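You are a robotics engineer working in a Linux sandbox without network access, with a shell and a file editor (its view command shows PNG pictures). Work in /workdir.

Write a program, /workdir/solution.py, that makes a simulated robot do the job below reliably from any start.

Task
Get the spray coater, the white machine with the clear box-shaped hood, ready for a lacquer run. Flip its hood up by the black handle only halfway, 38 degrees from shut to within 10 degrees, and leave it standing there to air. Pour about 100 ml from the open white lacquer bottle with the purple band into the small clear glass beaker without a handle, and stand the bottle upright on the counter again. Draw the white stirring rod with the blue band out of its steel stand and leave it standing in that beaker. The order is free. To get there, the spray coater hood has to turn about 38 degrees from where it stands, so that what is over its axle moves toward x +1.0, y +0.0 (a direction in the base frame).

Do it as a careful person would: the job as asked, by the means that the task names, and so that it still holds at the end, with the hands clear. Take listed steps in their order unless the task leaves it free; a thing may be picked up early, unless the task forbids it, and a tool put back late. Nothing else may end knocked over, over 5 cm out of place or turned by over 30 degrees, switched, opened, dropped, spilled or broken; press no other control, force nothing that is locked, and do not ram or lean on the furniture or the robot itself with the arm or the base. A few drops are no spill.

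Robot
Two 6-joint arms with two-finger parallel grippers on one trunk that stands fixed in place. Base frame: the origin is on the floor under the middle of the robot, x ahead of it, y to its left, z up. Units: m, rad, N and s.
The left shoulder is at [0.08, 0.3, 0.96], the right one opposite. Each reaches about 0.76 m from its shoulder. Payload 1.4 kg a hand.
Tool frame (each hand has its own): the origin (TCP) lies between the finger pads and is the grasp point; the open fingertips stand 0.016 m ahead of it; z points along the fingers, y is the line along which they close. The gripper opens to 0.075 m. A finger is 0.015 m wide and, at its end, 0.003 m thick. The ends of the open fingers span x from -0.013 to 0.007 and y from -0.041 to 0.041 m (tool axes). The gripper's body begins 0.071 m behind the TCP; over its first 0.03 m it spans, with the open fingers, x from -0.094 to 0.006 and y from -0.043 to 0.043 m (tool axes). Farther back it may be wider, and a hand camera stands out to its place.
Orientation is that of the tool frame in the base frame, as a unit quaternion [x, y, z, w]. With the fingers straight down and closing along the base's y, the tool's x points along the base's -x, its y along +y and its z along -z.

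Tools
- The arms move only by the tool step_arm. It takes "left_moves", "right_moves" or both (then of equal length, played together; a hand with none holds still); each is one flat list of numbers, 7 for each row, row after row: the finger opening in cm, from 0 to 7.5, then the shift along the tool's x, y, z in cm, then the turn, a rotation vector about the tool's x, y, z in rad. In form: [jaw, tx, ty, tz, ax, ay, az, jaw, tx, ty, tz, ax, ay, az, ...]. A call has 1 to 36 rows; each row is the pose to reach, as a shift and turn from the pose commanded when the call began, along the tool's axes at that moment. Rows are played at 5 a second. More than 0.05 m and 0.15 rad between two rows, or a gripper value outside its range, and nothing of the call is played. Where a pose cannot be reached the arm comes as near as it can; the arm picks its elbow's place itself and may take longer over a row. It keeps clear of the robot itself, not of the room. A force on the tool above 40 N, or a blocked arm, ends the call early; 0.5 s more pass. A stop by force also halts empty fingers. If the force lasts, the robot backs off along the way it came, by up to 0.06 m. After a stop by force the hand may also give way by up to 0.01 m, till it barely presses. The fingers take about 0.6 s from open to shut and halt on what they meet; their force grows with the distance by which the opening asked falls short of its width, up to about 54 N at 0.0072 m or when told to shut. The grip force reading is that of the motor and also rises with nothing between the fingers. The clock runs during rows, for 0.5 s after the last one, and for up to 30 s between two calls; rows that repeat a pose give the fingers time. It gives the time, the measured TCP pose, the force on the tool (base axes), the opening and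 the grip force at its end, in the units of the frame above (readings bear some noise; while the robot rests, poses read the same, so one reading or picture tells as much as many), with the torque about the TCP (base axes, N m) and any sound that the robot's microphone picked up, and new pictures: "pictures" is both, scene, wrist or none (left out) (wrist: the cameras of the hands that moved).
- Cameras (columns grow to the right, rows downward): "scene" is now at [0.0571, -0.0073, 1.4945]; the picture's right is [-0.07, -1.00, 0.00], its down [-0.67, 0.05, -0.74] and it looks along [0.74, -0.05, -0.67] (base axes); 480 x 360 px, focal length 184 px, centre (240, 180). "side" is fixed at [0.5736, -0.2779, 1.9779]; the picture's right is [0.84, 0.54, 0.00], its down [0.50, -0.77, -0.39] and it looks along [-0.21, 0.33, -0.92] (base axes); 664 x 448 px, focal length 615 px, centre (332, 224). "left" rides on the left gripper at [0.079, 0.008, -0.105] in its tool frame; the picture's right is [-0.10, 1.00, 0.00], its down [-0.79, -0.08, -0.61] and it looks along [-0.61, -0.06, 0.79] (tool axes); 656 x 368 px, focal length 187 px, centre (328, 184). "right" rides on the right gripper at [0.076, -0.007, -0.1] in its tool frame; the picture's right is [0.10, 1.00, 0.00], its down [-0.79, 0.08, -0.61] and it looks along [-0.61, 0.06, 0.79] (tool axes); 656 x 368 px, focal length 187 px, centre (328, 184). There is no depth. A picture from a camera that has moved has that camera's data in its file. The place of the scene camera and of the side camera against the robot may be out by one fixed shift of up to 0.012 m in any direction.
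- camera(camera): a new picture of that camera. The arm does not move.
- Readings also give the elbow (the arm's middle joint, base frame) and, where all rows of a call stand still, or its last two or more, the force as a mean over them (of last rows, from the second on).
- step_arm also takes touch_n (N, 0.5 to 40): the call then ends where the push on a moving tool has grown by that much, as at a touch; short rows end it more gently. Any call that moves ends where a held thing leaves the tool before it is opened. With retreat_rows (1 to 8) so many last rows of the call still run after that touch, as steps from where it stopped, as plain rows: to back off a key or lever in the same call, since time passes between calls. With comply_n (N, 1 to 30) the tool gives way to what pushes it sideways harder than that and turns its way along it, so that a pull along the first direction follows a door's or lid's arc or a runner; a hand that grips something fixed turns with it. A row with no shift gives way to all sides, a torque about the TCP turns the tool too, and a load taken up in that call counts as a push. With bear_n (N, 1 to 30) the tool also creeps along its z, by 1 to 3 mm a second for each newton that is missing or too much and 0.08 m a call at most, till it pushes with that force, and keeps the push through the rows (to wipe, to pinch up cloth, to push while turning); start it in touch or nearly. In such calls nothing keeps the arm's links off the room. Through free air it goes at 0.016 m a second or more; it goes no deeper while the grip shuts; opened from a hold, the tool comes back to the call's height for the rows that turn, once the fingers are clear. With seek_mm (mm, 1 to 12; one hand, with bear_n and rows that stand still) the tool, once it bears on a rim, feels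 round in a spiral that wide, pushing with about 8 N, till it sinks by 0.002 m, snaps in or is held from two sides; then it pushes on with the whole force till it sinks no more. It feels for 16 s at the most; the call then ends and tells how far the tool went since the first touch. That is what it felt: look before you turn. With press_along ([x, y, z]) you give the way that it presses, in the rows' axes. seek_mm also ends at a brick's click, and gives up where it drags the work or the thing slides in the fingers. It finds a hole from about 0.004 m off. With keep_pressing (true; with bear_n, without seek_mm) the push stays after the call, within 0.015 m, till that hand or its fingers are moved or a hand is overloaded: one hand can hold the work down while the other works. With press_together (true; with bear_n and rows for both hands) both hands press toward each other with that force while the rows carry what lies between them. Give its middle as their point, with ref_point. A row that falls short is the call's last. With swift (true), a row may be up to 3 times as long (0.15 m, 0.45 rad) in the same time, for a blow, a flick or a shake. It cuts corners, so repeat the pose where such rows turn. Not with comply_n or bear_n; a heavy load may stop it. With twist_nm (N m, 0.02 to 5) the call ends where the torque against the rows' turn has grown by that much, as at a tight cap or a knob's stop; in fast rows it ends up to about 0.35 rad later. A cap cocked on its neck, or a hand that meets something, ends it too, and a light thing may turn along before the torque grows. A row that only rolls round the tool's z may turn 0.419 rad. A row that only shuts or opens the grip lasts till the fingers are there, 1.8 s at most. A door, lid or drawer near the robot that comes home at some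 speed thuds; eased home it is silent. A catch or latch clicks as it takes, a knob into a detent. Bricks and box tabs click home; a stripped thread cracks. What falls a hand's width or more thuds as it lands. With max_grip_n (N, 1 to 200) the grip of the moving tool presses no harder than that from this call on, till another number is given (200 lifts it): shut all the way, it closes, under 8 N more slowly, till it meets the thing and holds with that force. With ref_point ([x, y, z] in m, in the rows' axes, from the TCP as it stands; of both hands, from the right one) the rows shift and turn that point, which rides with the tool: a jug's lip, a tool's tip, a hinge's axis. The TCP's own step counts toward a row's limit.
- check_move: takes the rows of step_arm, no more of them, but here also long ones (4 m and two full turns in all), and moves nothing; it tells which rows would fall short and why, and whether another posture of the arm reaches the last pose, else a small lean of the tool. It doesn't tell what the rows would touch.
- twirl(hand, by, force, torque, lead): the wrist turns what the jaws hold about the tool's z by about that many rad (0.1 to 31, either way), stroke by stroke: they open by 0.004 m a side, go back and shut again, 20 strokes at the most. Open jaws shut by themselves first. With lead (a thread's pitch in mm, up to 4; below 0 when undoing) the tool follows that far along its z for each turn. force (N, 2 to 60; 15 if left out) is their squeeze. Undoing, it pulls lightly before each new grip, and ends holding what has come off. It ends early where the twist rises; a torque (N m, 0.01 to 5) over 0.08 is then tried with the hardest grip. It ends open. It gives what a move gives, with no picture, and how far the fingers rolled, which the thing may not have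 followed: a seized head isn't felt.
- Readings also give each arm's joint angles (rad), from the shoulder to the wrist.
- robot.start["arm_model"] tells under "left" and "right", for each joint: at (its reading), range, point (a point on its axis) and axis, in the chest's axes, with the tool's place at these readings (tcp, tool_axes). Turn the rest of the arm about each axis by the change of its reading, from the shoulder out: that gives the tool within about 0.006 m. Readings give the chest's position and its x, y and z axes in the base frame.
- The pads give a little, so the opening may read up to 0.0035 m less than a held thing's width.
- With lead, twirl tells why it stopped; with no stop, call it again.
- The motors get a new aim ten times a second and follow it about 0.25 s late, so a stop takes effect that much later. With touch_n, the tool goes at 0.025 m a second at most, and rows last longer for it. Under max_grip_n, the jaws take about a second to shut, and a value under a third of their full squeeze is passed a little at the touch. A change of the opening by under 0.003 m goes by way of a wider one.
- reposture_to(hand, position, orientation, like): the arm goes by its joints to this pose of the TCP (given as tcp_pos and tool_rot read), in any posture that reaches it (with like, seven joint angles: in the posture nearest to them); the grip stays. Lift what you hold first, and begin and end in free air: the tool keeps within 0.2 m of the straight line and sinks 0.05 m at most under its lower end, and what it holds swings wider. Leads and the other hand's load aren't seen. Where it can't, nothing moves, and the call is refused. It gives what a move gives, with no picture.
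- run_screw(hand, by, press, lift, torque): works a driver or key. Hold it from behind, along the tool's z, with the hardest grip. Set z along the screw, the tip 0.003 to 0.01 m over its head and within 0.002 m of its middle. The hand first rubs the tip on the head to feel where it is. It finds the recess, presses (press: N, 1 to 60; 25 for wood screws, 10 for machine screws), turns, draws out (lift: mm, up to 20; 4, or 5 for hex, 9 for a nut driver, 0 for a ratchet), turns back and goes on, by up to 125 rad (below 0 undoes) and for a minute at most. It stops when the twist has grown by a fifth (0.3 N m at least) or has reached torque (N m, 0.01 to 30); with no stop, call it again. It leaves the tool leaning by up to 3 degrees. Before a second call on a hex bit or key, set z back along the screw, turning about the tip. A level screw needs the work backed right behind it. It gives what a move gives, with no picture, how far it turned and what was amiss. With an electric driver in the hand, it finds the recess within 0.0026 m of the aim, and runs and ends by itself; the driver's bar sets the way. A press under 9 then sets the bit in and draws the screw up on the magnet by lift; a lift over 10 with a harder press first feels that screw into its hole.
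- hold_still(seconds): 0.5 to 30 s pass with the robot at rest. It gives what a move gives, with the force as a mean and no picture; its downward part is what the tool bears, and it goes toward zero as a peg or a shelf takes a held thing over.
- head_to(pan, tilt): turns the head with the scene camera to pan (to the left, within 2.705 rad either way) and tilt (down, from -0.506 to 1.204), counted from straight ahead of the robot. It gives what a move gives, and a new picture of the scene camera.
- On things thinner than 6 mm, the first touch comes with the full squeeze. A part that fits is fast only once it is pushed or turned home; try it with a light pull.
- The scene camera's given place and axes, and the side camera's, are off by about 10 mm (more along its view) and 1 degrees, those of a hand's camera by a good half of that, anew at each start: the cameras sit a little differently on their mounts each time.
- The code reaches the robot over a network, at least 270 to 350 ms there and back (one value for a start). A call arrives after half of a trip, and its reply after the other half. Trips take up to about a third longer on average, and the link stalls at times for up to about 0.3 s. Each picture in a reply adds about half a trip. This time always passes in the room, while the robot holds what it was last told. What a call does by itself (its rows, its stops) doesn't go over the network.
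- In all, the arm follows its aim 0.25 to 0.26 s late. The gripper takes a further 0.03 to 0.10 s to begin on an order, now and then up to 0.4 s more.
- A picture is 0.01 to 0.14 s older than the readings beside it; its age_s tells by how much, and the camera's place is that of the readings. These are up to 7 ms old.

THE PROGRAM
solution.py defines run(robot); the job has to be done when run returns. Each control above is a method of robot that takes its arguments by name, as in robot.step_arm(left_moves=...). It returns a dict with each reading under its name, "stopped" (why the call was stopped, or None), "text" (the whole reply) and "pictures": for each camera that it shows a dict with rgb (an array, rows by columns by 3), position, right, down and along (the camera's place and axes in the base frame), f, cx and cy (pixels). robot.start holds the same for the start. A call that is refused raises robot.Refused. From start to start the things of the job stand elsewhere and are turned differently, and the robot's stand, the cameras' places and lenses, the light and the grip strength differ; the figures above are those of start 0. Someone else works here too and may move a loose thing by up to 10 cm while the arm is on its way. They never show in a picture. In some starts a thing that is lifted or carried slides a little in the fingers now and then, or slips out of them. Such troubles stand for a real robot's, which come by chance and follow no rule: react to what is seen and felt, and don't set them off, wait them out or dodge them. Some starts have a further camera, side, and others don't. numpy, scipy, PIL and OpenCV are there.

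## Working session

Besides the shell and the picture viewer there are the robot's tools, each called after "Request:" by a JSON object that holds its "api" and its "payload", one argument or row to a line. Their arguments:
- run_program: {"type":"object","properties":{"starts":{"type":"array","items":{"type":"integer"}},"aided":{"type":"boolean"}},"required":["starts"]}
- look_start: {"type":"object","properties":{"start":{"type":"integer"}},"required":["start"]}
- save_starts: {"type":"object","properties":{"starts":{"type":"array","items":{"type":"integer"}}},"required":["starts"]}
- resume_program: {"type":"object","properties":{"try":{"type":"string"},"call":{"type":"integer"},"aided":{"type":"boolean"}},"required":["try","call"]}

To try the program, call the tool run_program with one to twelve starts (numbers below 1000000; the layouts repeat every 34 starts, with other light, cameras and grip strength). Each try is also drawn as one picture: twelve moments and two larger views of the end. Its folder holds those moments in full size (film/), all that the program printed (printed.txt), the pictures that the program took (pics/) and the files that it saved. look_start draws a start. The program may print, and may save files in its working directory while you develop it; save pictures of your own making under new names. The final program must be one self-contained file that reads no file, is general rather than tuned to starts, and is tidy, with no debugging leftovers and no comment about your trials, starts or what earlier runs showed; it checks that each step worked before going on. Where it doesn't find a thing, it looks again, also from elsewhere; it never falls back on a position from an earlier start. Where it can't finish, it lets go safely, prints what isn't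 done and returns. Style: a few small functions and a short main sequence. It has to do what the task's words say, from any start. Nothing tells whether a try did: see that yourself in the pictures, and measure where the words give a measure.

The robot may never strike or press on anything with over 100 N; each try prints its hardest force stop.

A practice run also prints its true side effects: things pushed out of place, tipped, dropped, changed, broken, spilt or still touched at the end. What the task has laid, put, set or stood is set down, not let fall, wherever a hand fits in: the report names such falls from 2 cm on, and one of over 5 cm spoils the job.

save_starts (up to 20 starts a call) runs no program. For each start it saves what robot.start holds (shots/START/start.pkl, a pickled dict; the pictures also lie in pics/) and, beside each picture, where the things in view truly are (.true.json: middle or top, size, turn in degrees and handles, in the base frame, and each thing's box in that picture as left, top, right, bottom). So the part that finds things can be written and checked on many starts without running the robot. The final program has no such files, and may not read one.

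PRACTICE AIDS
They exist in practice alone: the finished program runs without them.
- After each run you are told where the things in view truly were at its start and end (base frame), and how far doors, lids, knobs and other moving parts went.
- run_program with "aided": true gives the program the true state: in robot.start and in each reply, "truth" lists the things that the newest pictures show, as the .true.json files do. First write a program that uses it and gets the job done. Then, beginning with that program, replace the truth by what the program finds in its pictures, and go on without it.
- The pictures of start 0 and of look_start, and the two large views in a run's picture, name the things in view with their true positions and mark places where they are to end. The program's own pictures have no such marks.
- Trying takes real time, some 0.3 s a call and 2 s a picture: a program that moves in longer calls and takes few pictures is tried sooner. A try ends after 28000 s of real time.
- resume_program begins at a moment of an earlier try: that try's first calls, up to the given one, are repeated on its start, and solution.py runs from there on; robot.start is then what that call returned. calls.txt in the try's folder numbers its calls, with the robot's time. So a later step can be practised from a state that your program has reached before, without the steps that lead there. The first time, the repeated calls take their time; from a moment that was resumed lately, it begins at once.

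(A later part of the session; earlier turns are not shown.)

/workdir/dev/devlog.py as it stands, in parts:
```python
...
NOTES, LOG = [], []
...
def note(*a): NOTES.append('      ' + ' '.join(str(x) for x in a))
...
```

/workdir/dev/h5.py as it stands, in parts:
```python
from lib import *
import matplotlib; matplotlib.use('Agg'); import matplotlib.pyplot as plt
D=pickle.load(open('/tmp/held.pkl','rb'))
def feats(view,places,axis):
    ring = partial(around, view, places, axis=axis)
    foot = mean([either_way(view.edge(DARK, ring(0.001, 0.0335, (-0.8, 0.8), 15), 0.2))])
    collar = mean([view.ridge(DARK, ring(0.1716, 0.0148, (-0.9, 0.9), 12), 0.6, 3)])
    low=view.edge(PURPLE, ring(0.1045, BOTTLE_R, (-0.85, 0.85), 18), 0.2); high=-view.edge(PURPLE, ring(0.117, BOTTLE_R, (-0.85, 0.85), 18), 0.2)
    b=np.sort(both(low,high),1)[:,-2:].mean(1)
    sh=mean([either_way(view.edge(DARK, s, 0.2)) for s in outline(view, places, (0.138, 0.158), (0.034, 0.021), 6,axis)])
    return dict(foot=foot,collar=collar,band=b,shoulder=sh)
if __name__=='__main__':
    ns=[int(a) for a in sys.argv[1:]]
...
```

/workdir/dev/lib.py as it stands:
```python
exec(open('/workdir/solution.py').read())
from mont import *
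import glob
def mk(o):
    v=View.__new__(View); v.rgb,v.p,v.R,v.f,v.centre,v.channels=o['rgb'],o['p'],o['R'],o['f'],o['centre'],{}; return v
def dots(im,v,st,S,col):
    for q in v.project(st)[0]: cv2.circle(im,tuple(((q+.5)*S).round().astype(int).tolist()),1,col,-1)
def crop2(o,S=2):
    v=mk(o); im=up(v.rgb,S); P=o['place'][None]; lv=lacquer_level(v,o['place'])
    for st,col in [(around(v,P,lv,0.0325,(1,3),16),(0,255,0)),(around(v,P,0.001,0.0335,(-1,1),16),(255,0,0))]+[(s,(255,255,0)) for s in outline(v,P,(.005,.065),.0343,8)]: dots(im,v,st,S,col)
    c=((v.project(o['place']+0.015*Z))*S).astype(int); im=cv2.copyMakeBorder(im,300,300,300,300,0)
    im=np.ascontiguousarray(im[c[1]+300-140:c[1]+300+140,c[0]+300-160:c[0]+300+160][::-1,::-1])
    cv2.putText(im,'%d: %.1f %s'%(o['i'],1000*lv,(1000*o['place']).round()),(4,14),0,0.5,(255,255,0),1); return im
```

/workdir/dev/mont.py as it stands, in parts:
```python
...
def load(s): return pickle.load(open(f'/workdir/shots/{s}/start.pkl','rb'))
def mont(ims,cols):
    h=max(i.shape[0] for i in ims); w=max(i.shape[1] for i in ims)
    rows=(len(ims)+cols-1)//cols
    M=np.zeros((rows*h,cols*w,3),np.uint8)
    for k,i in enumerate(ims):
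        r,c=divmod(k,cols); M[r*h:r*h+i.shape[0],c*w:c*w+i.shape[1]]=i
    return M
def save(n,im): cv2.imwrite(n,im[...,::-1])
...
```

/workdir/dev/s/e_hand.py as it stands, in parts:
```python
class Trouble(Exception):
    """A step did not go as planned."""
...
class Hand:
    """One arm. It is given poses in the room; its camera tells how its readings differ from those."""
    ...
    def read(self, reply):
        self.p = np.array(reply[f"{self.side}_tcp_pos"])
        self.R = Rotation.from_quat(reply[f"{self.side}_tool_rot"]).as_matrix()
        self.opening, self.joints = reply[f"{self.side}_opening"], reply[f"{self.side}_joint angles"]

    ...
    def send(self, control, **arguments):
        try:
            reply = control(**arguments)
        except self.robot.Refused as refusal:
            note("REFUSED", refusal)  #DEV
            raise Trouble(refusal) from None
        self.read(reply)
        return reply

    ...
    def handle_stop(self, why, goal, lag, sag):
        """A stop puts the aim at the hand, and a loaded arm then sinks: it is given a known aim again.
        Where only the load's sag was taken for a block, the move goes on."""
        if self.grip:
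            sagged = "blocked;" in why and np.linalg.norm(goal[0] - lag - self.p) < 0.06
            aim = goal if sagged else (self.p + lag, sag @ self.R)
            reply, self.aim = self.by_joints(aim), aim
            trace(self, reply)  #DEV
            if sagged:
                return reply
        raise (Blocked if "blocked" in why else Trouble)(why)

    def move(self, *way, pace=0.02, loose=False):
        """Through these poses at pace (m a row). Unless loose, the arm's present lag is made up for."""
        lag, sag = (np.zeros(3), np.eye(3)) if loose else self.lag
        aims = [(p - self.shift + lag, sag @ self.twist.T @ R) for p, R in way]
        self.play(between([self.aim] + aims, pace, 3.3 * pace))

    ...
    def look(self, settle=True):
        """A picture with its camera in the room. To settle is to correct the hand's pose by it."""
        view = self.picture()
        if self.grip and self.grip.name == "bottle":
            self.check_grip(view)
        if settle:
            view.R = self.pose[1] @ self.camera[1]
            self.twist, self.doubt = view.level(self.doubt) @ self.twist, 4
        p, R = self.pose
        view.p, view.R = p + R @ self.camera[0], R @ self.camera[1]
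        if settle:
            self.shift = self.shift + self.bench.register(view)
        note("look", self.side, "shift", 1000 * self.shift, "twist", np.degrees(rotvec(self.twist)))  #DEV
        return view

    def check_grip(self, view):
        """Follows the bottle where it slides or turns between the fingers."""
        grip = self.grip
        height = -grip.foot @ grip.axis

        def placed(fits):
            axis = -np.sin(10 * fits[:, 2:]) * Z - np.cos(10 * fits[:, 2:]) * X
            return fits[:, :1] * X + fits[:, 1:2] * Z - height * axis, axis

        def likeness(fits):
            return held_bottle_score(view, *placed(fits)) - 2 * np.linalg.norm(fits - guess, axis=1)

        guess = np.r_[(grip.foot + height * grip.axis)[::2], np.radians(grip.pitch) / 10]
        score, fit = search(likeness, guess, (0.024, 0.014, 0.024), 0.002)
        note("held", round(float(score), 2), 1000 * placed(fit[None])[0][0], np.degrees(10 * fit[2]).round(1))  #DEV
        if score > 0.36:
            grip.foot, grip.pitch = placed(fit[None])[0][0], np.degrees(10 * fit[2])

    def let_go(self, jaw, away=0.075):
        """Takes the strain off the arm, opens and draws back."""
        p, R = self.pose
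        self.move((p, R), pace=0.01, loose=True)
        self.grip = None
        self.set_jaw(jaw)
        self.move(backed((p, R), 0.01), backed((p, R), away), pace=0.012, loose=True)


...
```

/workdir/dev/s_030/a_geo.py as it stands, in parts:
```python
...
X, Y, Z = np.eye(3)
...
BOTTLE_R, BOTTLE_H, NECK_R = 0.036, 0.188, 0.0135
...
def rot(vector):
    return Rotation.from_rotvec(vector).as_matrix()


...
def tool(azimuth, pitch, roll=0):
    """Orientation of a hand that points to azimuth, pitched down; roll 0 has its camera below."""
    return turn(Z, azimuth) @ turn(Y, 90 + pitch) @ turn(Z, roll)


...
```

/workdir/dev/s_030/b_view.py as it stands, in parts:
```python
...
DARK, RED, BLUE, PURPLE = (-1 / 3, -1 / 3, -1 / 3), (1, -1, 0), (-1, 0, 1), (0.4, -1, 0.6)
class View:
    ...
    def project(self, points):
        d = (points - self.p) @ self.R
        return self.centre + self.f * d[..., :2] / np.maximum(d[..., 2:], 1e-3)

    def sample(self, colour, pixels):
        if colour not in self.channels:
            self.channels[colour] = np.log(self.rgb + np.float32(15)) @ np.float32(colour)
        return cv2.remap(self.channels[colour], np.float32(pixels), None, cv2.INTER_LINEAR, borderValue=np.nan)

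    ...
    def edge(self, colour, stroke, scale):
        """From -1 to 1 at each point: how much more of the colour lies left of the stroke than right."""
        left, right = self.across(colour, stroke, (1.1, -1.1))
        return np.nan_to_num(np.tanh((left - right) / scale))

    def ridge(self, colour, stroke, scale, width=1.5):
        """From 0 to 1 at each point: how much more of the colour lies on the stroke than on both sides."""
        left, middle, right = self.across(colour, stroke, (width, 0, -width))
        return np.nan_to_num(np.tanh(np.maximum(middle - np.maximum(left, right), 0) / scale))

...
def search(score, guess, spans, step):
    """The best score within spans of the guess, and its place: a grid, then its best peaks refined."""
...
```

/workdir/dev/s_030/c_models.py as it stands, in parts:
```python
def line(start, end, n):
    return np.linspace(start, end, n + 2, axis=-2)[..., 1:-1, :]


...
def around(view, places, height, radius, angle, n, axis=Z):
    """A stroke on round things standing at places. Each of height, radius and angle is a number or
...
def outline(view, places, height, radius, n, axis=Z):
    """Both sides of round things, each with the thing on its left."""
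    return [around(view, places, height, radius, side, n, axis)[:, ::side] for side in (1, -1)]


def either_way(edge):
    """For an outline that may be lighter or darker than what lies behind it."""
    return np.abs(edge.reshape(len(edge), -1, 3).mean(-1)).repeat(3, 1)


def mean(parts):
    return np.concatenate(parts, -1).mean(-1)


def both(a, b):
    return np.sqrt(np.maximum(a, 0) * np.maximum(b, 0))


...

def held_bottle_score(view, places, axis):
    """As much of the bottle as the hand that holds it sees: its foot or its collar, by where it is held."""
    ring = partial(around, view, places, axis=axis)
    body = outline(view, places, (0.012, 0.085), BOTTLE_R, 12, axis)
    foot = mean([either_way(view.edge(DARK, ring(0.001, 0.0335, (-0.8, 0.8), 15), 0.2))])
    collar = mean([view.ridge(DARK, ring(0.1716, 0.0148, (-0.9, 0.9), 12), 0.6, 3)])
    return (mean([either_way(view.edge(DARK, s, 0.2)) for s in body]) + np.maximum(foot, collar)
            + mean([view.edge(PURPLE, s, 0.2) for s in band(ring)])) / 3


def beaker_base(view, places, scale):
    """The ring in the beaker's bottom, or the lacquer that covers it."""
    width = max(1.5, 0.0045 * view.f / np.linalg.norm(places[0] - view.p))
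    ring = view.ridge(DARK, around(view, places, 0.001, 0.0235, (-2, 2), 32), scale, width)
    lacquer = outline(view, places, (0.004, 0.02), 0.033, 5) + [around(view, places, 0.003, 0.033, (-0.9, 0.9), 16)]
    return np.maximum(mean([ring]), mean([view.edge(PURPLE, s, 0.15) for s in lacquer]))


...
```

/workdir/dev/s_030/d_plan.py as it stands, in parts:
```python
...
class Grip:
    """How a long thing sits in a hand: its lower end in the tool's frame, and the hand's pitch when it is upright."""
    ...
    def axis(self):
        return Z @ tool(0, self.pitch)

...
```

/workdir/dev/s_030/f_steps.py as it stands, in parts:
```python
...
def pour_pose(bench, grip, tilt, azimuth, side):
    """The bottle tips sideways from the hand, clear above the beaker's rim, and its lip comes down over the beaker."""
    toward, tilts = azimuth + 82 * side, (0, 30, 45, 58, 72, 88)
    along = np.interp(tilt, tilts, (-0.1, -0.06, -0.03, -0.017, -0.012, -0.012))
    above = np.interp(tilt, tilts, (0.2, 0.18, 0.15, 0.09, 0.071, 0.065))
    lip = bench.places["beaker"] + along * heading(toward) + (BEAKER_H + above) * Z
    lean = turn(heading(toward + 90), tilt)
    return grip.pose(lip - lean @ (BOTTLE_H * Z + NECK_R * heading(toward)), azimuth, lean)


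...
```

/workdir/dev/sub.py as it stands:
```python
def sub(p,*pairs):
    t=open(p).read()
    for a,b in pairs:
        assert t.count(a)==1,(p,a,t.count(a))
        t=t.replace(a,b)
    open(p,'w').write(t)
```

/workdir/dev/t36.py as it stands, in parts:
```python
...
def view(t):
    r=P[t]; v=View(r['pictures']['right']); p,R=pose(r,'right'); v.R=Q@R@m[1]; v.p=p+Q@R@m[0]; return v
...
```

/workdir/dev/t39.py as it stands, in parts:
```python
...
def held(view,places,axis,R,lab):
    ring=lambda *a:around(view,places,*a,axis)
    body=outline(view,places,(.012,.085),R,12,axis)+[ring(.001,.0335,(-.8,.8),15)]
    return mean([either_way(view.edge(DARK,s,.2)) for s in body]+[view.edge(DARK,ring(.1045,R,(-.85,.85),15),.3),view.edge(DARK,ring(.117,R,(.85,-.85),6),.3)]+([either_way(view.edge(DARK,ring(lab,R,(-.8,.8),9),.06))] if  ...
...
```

View /tmp/a.png

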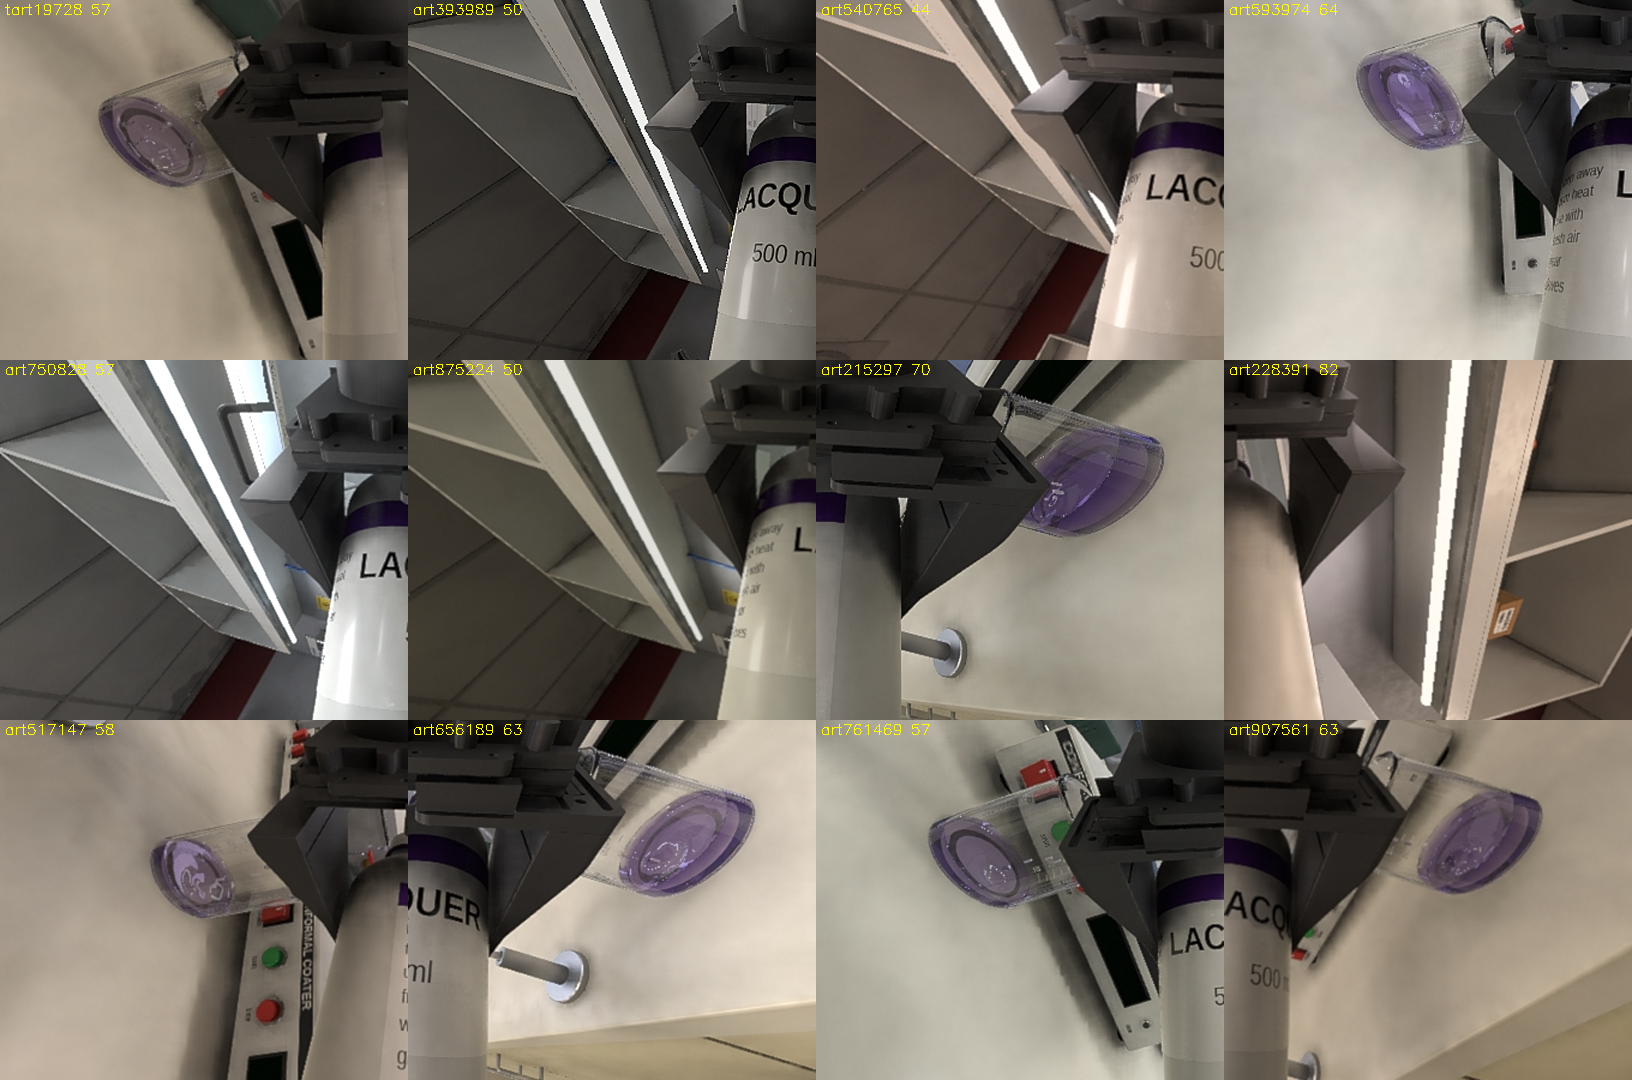

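```bash
cd /workdir/dev; python3 - <<'EOF'
s=open('h5.py').read()
s=s.replace("import matplotlib; matplotlib.use('Agg'); import matplotlib.pyplot as plt\n","")
s=s[:s.index("if __name__")]+'''def plot(H,F,h0,title):
    im=np.full((200,360,3),255,np.uint8); xs=(H-.05)*4000
    for x in range(0,360,40): cv2.line(im,(x,0),(x,200),(225,225,225))
    cv2.line(im,(int((h0-.05)*4000),0),(int((h0-.05)*4000),200),(0,0,0)); cv2.rectangle(im,(0,0),(359,199),(0,0,0))
    for f,c in zip(F.values(),[(255,0,0),(0,160,0),(160,0,200),(0,150,255),(120,120,0)]): cv2.polylines(im,[np.c_[xs,198-180*f].astype(np.int32)],False,c,1,cv2.LINE_AA)
    cv2.putText(im,title,(4,14),0,0.45,(0,0,0),1); return im
if __name__=='__main__':
    ims=[]
    for n in [int(a) for a in sys.argv[1:]]:
        o=D[n]; v=mk(o); ax=Z@tool(0,o['pitch']); h0=-o['foot']@ax; H=np.arange(.05,.14,.0005)
        F=feats(v,o['foot']-(H-h0)[:,None]*ax,np.tile(ax,(len(H),1)))
        ims.append(plot(H,F,h0,'%d %s %d'%(n,o['run'],o['i'])))
    save('/tmp/a.png',mont(ims,4))
'''
open('h5.py','w').write(s)
EOF
python3 h5.py 67 314 316 220 430 431 433 455 353 362 124 152 378 457 75 403 && echo ok
```

```text
ok
```

View /tmp/a.png

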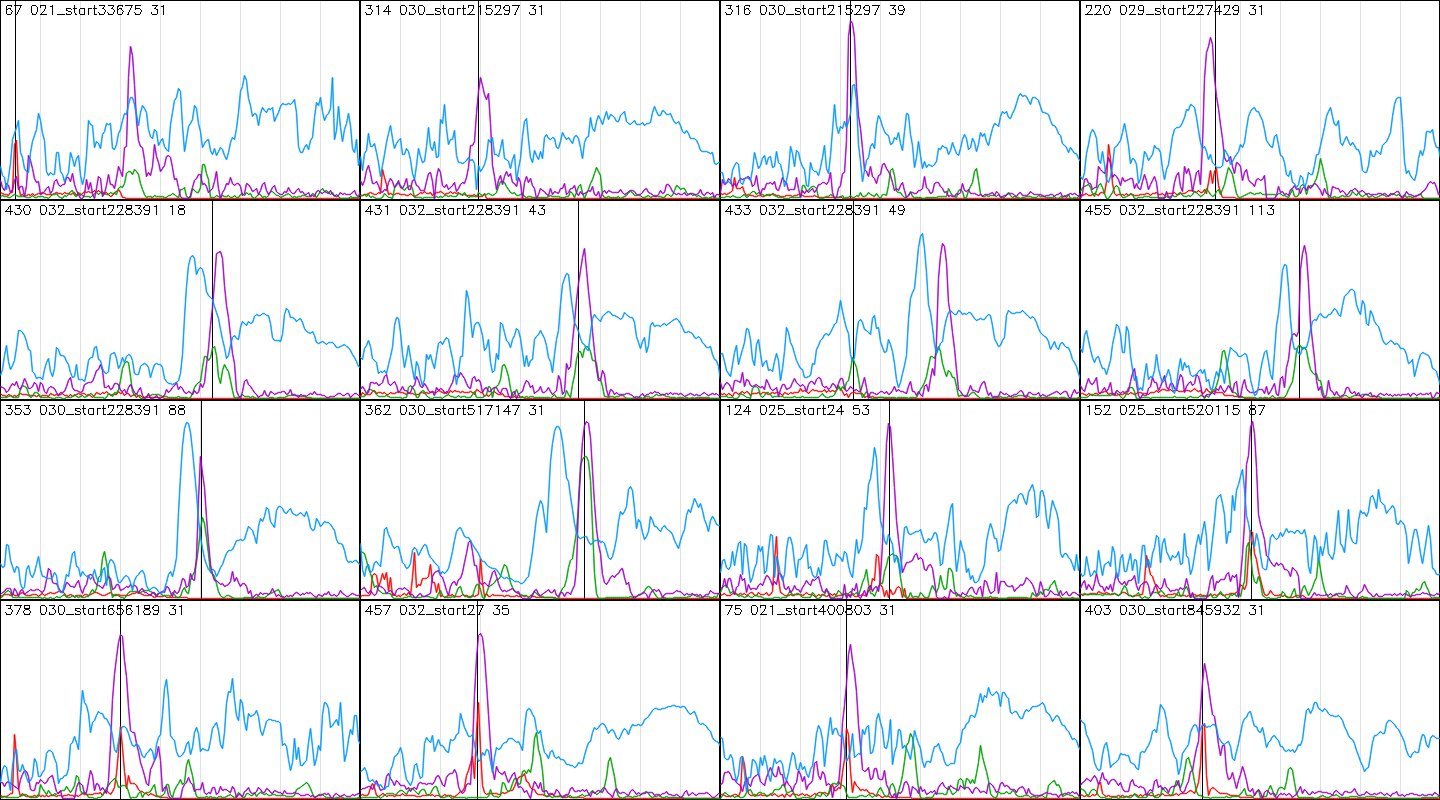

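```bash
cd /workdir/dev; cp -r s s_032; python3 - <<'EOF'
from sub import sub
s=open('s/c_models.py').read()
a=s.index('def held_bottle_score'); b=s.index('def beaker_base')
s=s[:a]+'''def held_bottle_score(view, places, axis):
    """In the tool's frame: the outline below the fingers, the band, if only a sliver, and the foot or the collar."""
    ring = partial(around, view, places, axis=axis)
    pinch = places - (places * axis).sum(1, keepdims=True) * axis
    body = mean([either_way(view.edge(DARK, s, 0.2)) for s in outline(view, pinch, (-0.065, 0), BOTTLE_R, 12, axis)])
    low, high = (view.edge(PURPLE, ring(height, BOTTLE_R, (-0.85, 0.85), 18), 0.2) for height in (0.1045, 0.117))
    stripe = np.sort(both(low, -high))
    foot = mean([either_way(view.edge(DARK, ring(0.001, 0.0335, (-0.8, 0.8), 15), 0.2))])
    collar = mean([view.ridge(DARK, ring(0.1716, 0.0148, (-0.9, 0.9), 12), 0.6, 3)])
    return (body + (mean([stripe]) + mean([stripe[:, -2:]])) / 2 + np.maximum(foot, collar)) / 3


'''+s[b:]
open('s/c_models.py','w').write(s)
s=open('s/e_hand.py').read()
a=s.index('    def check_grip'); b=s.index('    def let_go')
s=s[:a]+'''    def check_grip(self, view):
        """Follows the bottle where it slides down between the fingers, shifts along them or turns."""
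        def placed(fits):
            turns = rot(-10 * fits[:, 2:] * Y)
            feet = grip.foot - fits[:, :1] * grip.axis + fits[:, 1:2] * Z
            return (turns @ feet[..., None])[..., 0], turns @ grip.axis

        def likeness(fits):
            return held_bottle_score(view, *placed(fits)) - 2 * np.linalg.norm(fits, axis=1)

        grip = self.grip
        score, fit = search(likeness, np.array([0.018, 0, 0]), (0.03, 0.012, 0.02), 0.002)
        note("held", round(float(score), 2), 1000 * placed(fit[None])[0][0], (grip.pitch + np.degrees(10 * fit[2])).round(1))  #DEV
        if score > 0.25:
            grip.foot, grip.pitch = placed(fit[None])[0][0], grip.pitch + np.degrees(10 * fit[2])

'''+s[b:]
open('s/e_hand.py','w').write(s)
EOF
./build.sh; cat > h6.py <<'EOF'
from lib import *
D=pickle.load(open('/tmp/held.pkl','rb'))
runs={}
for n,o in enumerate(D): runs.setdefault(o['run'],[]).append(n)
class H: pass
g=Grip('bottle',.08,20,.072); print(g.axis, rot(-np.radians(5)*Y)@g.axis, Grip('bottle',.08,25,.072).axis*1000, 1000*rot(-np.radians(5)*Y)@g.axis)
def fit(o,g):
    h=H(); h.grip=g; Hand.check_grip(h,mk(o)); return float(NOTES[-1].split()[1])
for r,ns in runs.items():
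    out=[]; p0=D[ns[0]]['pitch0']; h0=.08 if p0==20 else .105
    g=Grip('bottle',h0,p0,.072)
    for n in ns[:3]+ns[-2:]:
        s=fit(D[n],g); out.append('%.0f/%.0f/%.0f(%.2f)'%(-1000*g.foot@g.axis,1000*np.cross(Y,g.axis)@g.foot,g.pitch,s))
    far=[]
    for n in ns[1],ns[-1]:
        o=D[n]; g2=Grip('bottle',h0-.028,p0,.072); s=fit(o,g2); far.append('%.0f(%.2f)'%(-1000*g2.foot@g2.axis,s))
    print(r[:3]+r[9:],' '.join(out),'| far',*far,flush=True)
EOF
time python3 h6.py
```

```text
1080 ../solution.py
[-0.9  0.  -0.3] [-0.9  0.  -0.4] [-906.3    0.  -422.6] [-906.3    0.  -422.6]
020236 79/3/19(0.57) 79/3/19(0.64) 79/2/19(0.63) 79/2/20(0.66) 79/3/19(0.60) | far 79(0.59) 79(0.55)
020309 74/2/20(0.52) 76/1/20(0.57) 74/2/18(0.57) 74/2/19(0.64) 74/2/19(0.51) | far 74(0.51) 74(0.47)
020344 79/1/20(0.62) 79/1/22(0.71) 79/1/22(0.77) 79/1/22(0.77) 79/1/22(0.77) | far 79(0.65) 79(0.72)
020418 79/3/20(0.63) 79/2/20(0.70) 79/2/20(0.70) 79/3/20(0.80) 79/2/20(0.83) | far 79(0.65) 79(0.78)
020523 84/-2/18(0.57) 84/-2/18(0.60) 84/-2/18(0.62) 84/-2/18(0.65) 84/-2/18(0.64) | far 84(0.54) 84(0.56)
020631 79/3/21(0.66) 79/4/19(0.60) 79/3/19(0.56) 79/3/20(0.63) 79/1/23(0.57) | far 82(0.53) 79(0.53)
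021278821 81/5/20(0.69) 81/5/20(0.63) 81/5/20(0.65) 81/5/21(0.73) 80/5/20(0.63) | far 81(0.57) 81(0.59)
021285949 78/4/21(0.66) 79/2/21(0.69) 79/2/22(0.71) 79/1/21(0.75) 79/2/20(0.72) | far 79(0.64) 79(0.68)
02133675 81/1/20(0.44) 81/1/21(0.61) 82/1/21(0.60) 82/0/20(0.52) 83/-1/21(0.40) | far 81(0.55) 82(0.35)
021400803 82/2/19(0.51) 83/1/20(0.64) 82/0/21(0.70) 82/-0/22(0.75) 82/1/20(0.53) | far 83(0.59) 82(0.47)
021520115 82/-0/20(0.76) 90/-14/20(0.50) 89/-16/23(0.51) 89/-16/24(0.55) 90/-16/22(0.46) | far 89(0.46) 94(0.31)
021591884 81/1/20(0.57) 82/0/17(0.44) 83/-0/19(0.46) 82/0/19(0.59) 83/1/20(0.58) | far 82(0.39) 82(0.52)
02522 77/3/22(0.47) 78/5/21(0.56) 78/3/21(0.49) 78/4/20(0.68) 78/3/21(0.58) | far 78(0.51) 78(0.54)
02523 79/1/20(0.68) 79/1/19(0.65) 80/1/20(0.68) 79/1/20(0.79) 79/1/20(0.79) | far 79(0.60) 79(0.74)
02524 80/2/21(0.67) 86/0/24(0.66) 91/-0/26(0.62) 91/-1/26(0.63) 91/-1/26(0.64) | far 86(0.61) 91(0.56)
02525 79/5/19(0.70) 79/5/20(0.81) 79/5/20(0.74) 79/4/20(0.85) 79/5/20(0.74) | far 79(0.76) 79(0.69)
02527 81/8/21(0.56) 81/8/21(0.67) 80/9/18(0.57) 81/8/20(0.71) 81/8/20(0.74) | far 81(0.61) 81(0.69)
025520115 78/-1/21(0.69) 78/-1/20(0.72) 88/-2/26(0.76) 93/-4/31(0.68) 93/-4/31(0.64) | far 78(0.68) 93(0.55)
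02827 81/8/19(0.57) 81/7/19(0.68) 81/8/18(0.60) 82/7/19(0.72) 81/7/19(0.71) | far 82(0.62) 81(0.66)
02828 83/-2/20(0.61) 80/2/20(0.69) 80/1/19(0.68) 81/1/22(0.79) 81/1/22(0.80) | far 80(0.65) 81(0.75)
02829 81/-1/20(0.62) 81/-0/20(0.66) 81/-0/19(0.66) 81/-1/20(0.75) 81/-0/19(0.55) | far 81(0.61) 81(0.50)
02830 81/-3/20(0.68) 85/-6/22(0.57) 82/-1/20(0.75) 82/-1/20(0.79) 82/-1/20(0.79) | far 85(0.51) 82(0.73)
02831 83/-4/19(0.66) 83/-5/20(0.79) 83/-7/20(0.71) 83/-6/20(0.76) 83/-6/20(0.79) | far 83(0.73) 83(0.73)
02833 78/2/19(0.65) 79/2/20(0.67) 79/2/19(0.78) 79/2/20(0.83) 79/2/19(0.80) | far 79(0.63) 78(0.75)
02919728 80/3/19(0.61) 80/2/21(0.78) 80/2/21(0.72) 80/2/21(0.71) 80/2/21(0.76) | far 80(0.73) 80(0.70)
029227429 84/-3/22(0.42) 85/-4/18(0.47) 86/-4/18(0.48) 85/-3/17(0.54) 84/-3/22(0.39) | far 85(0.43) 84(0.34)
029393989 81/2/20(0.59) 81/2/20(0.65) 81/2/21(0.59) 81/3/20(0.75) 81/2/20(0.56) | far 81(0.60) 81(0.51)
02950568 80/1/20(0.65) 80/1/20(0.72) 81/1/20(0.71) 81/0/20(0.71) 81/0/20(0.72) | far 80(0.66) 81(0.66)
029540765 82/0/24(0.55) 82/-0/24(0.57) 81/1/19(0.56) 81/1/19(0.62) 81/1/19(0.65) | far 81(0.53) 81(0.59)
02958763 81/2/21(0.52) 81/3/20(0.70) 81/3/20(0.77) 81/2/20(0.77) 81/2/21(0.78) | far 81(0.64) 81(0.73)
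029593974 82/-3/20(0.61) 82/-2/19(0.67) 82/-2/19(0.65) 82/-3/22(0.68) 82/-3/21(0.52) | far 82(0.61) 82(0.47)
02964821 80/3/19(0.58) 80/3/19(0.58) 81/2/20(0.63) 81/3/19(0.68) 81/3/19(0.64) | far 80(0.52) 80(0.59)
029750828 80/1/20(0.65) 80/1/20(0.71) 80/1/20(0.67) 80/1/20(0.76) 80/1/20(0.79) | far 80(0.65) 80(0.73)
029828459 79/-0/24(0.57) 79/0/24(0.65) 79/0/23(0.65) 79/1/19(0.72) 79/1/19(0.72) | far 79(0.57) 79(0.67)
029875224 81/-1/20(0.74) 81/-1/20(0.81) 81/-1/20(0.77) 81/-1/20(0.77) 81/-0/20(0.65) | far 81(0.76) 81(0.59)
029973820 80/4/20(0.62) 80/3/20(0.63) 80/3/21(0.65) 80/2/21(0.74) 80/2/21(0.71) | far 80(0.58) 80(0.66)
030215297 81/-2/21(0.39) 82/-3/21(0.46) 83/-4/21(0.44) 84/-4/20(0.42) 81/-2/22(0.36) | far 83(0.39) 81(0.31)
030226441 80/1/20(0.57) 80/1/20(0.67) 80/0/23(0.68) 80/0/22(0.69) 80/1/20(0.66) | far 80(0.62) 80(0.61)
030228391 78/6/20(0.61) 78/7/21(0.61) 78/6/21(0.58) 100/5/22(0.55) 100/6/23(0.55) | far 78(0.56) 100(0.46)
030287223 83/-2/19(0.57) 83/-2/20(0.69) 83/-2/20(0.73) 83/-2/20(0.80) 83/-2/20(0.81) | far 83(0.64) 83(0.75)
030517147 107/3/9(0.70) 107/2/9(0.73) 107/2/9(0.78) 108/3/8(0.72) 108/2/8(0.71) | far 107(0.67) 108(0.65)
030608690 82/-0/24(0.49) 81/0/20(0.63) 81/0/20(0.62) 82/-0/20(0.68) 82/-0/20(0.67) | far 81(0.59) 82(0.61)
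030656189 80/2/19(0.60) 80/2/20(0.80) 80/2/20(0.80) 80/1/20(0.85) 80/1/20(0.85) | far 81(0.74) 80(0.80)
030750639 80/3/22(0.53) 83/-0/20(0.58) 81/3/18(0.55) 80/3/18(0.60) 81/3/18(0.61) | far 83(0.52) 81(0.54)
030761469 76/6/21(0.67) 82/5/25(0.78) 82/5/25(0.82) 86/7/26(0.80) 86/6/26(0.80) | far 82(0.73) 86(0.73)
030845932 81/-0/19(0.53) 81/-1/21(0.55) 81/-0/20(0.55) 81/-1/21(0.64) 81/-2/20(0.49) | far 81(0.49) 81(0.44)
030907561 82/2/21(0.61) 82/2/20(0.80) 81/2/20(0.78) 82/2/20(0.90) 82/2/20(0.56) | far 82(0.74) 82(0.50)
030954634 76/0/20(0.56) 77/-1/20(0.70) 77/-0/20(0.71) 76/-0/20(0.72) 76/-0/19(0.69) | far 77(0.65) 76(0.65)
032228391 107/-5/22(0.48) 106/-5/21(0.49) 106/-5/21(0.49) 106/-5/22(0.53) 107/-6/22(0.49) | far 57(0.26) 57(0.26)
03227 80/2/20(0.54) 80/2/21(0.59) 80/2/21(0.62) 80/2/21(0.69) 79/2/20(0.51) | far 80(0.54) 80(0.46)
032520115 78/3/20(0.78) 78/2/21(0.68) 78/2/21(0.81) 78/2/21(0.85) 78/2/21(0.67) | far 78(0.63) 78(0.62)
real	1m14.190s
user	1m12.463s
sys	0m1.844s
```

```bash
cd /workdir/dev; cat > h7.py <<'EOF'
from lib import *
D=pickle.load(open('/tmp/held.pkl','rb'))
runs={}
for n,o in enumerate(D): runs.setdefault(o['run'],[]).append(n)
class H: pass
for r,ns in runs.items():
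    p0=D[ns[0]]['pitch0']; g=Grip('bottle',.08 if p0==20 else .105,p0,.072); h=H(); h.grip=g; v=mk(D[ns[1]]); Hand.check_grip(h,v)
    st=around(v,g.foot[None],0.111,BOTTLE_R,(-.97,.97),28,g.axis[None])
    ref=around(v,g.foot[None],0.097,BOTTLE_R,(-.97,.97),28,g.axis[None])
    c=(v.sample(PURPLE,v.project(st))-v.sample(PURPLE,v.project(ref)))[0]
    print(r.ljust(16),int(r.split('start')[1])%34,''.join('#' if x>.15 else '.' for x in c))
EOF
python3 h7.py | grep -v '########################' | sort -k3
```

```text
029_start593974  28 #######################.....
025_start23      23 ######################......
029_start393989  31 #####################.......
030_start907561  33 #####################.......
029_start540765  29 ####################.#......
025_start520115  17 ####################........
028_start29      29 ####################........
030_start287223  25 ##################.#........
029_start58763   11 ###############.............
030_start608690  22 #########...................
032_start27      27 ########....................
020_start523     13 ######......................
032_start228391  13 ######......................
030_start656189  23 ##.#####################....
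029_start64821   17 #.#####################.....
028_start31      31 #.##################........
028_start33      33 #..##################.......
021_start33675   15 .#..#################.......
029_start227429  3 ..####################......
020_start309     3 ..###################.......
025_start24      24 ..##################........
032_start520115  17 ..######...##.#.#######.....
025_start27      27 ..######....................
029_start875224  30 ..#.#####################...
021_start278821  21 ..#.###################.....
020_start631     19 ...####################.....
020_start418     10 ...###################.#....
028_start30      30 ...##################.......
030_start750639  21 ...#################........
025_start25      25 ...################.........
021_start285949  9 ...#############............
021_start400803  11 ...############.............
030_start215297  9 ...############.............
030_start226441  1 ...########.................
028_start27      27 ...#####....................
029_start973820  26 ...#..#############.........
029_start750828  6 ....###################.....
020_start344     4 .....##################.....
029_start50568   10 .....#################......
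030_start954634  16 .....###.###############....
020_start236     32 ......################......
030_start228391  13 ......#.....................
029_start19728   8 .......#######..............
029_start828459  15 .........#################..
030_start517147  7 .............###############
030_start845932  12 ...................####.....
021_start591884  12 ....................##.#....
025_start22      22 ...........................#
```

```bash
cd /workdir/dev; cat > h8.py <<'EOF'
import lib
from lib import *
D=pickle.load(open('/tmp/held.pkl','rb'))
runs={}
for n,o in enumerate(D): runs.setdefault(o['run'],[]).append(n)
class H: pass
def fit(o,g):
    v=mk(o); v.channels[PURPLE]=np.zeros(v.rgb.shape[:2],np.float32)
    h=H(); h.grip=g; Hand.check_grip(h,v); return float(NOTES[-1].split()[1])
for r,ns in list(runs.items())[int(sys.argv[1])::2]:
    out=[]; p0=D[ns[0]]['pitch0']; h0=.08 if p0==20 else .105
    g=Grip('bottle',h0,p0,.072); bad=0
    for n in ns[:8]:
        s=fit(D[n],g); o=D[n]; t=-o['foot']@(Z@tool(0,o['pitch'])); h=-g.foot@g.axis; bad=max(bad,abs(h-t))
        out.append('%.0f/%.0f(%.2f)'%(1000*h,1000*t,s))
    if bad>.004: print(r[:3]+r[9:],' '.join(out),flush=True)
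EOF
python3 h8.py 0 > /tmp/o0 & python3 h8.py 1 > /tmp/o1; wait; cat /tmp/o0 /tmp/o1
```

```text
02133675 80/54(0.25) 84/82(0.36) 84/82(0.36) 84/82(0.32) 85/81(0.29) 86/82(0.26) 86/82(0.28) 86/79(0.24)
021520115 81/82(0.60) 64/89(0.33) 64/89(0.32) 64/90(0.33) 61/90(0.32) 62/89(0.31) 62/89(0.29) 62/89(0.30)
02524 80/80(0.42) 86/85(0.47) 91/91(0.33) 97/92(0.30) 98/92(0.31) 97/93(0.30) 97/93(0.32) 97/92(0.34)
030215297 80/80(0.21) 85/82(0.26) 85/83(0.26) 85/82(0.25) 86/82(0.27) 86/83(0.25) 86/82(0.25) 86/82(0.24)
030517147 106/106(0.45) 103/108(0.48) 107/108(0.52) 107/108(0.56) 107/108(0.51) 108/107(0.47) 108/107(0.47) 107/108(0.46)
032228391 109/103(0.33) 110/105(0.34) 109/104(0.34) 109/83(0.38) 109/88(0.38) 110/90(0.39) 109/82(0.38) 110/84(0.38)
02828 93/85(0.37) 91/80(0.33) 79/80(0.46) 80/80(0.54) 79/80(0.53) 80/80(0.52) 80/80(0.50) 80/81(0.52)
02830 81/82(0.56) 79/85(0.40) 80/82(0.57) 80/82(0.59) 80/82(0.55) 80/82(0.53) 80/82(0.56) 80/82(0.57)
029227429 80/84(0.20) 82/84(0.26) 81/86(0.26) 82/86(0.27) 86/85(0.27) 86/85(0.29) 86/85(0.31) 86/85(0.28)
030750639 87/81(0.28) 79/81(0.35) 78/81(0.37) 78/81(0.38) 79/81(0.38) 79/81(0.40) 79/81(0.41) 79/80(0.42)
```

```bash
cd /workdir/dev; python3 - <<'EOF'
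from sub import sub
sub('s/e_hand.py',
 ("(0.03, 0.012, 0.02), 0.002)","(0.03, 0.016, 0.02), 0.002)"),
 ("            raise Trouble(refusal) from None","            raise Trouble(f\"a move was refused: {refusal}\") from None"),
 ("        raise (Blocked if \"blocked\" in why else Trouble)(why)","        raise (Blocked if \"blocked\" in why else Trouble)(f\"a move was {why}\")"),
 ("        p, R = self.pose\n        self.move((p, R), pace=0.01, loose=True)\n        self.grip = None","        p, R = self.pose\n        with suppress(Trouble):\n            self.move((p, R), pace=0.01, loose=True)\n        self.grip = None"))
sub('s/f_steps.py',("(-0.1, -0.06, -0.03, -0.017, -0.012, -0.012)","(-0.1, -0.06, -0.03, -0.012, -0.003, -0.003)"))
EOF
./build.sh
```

```text
1081 ../solution.py
```

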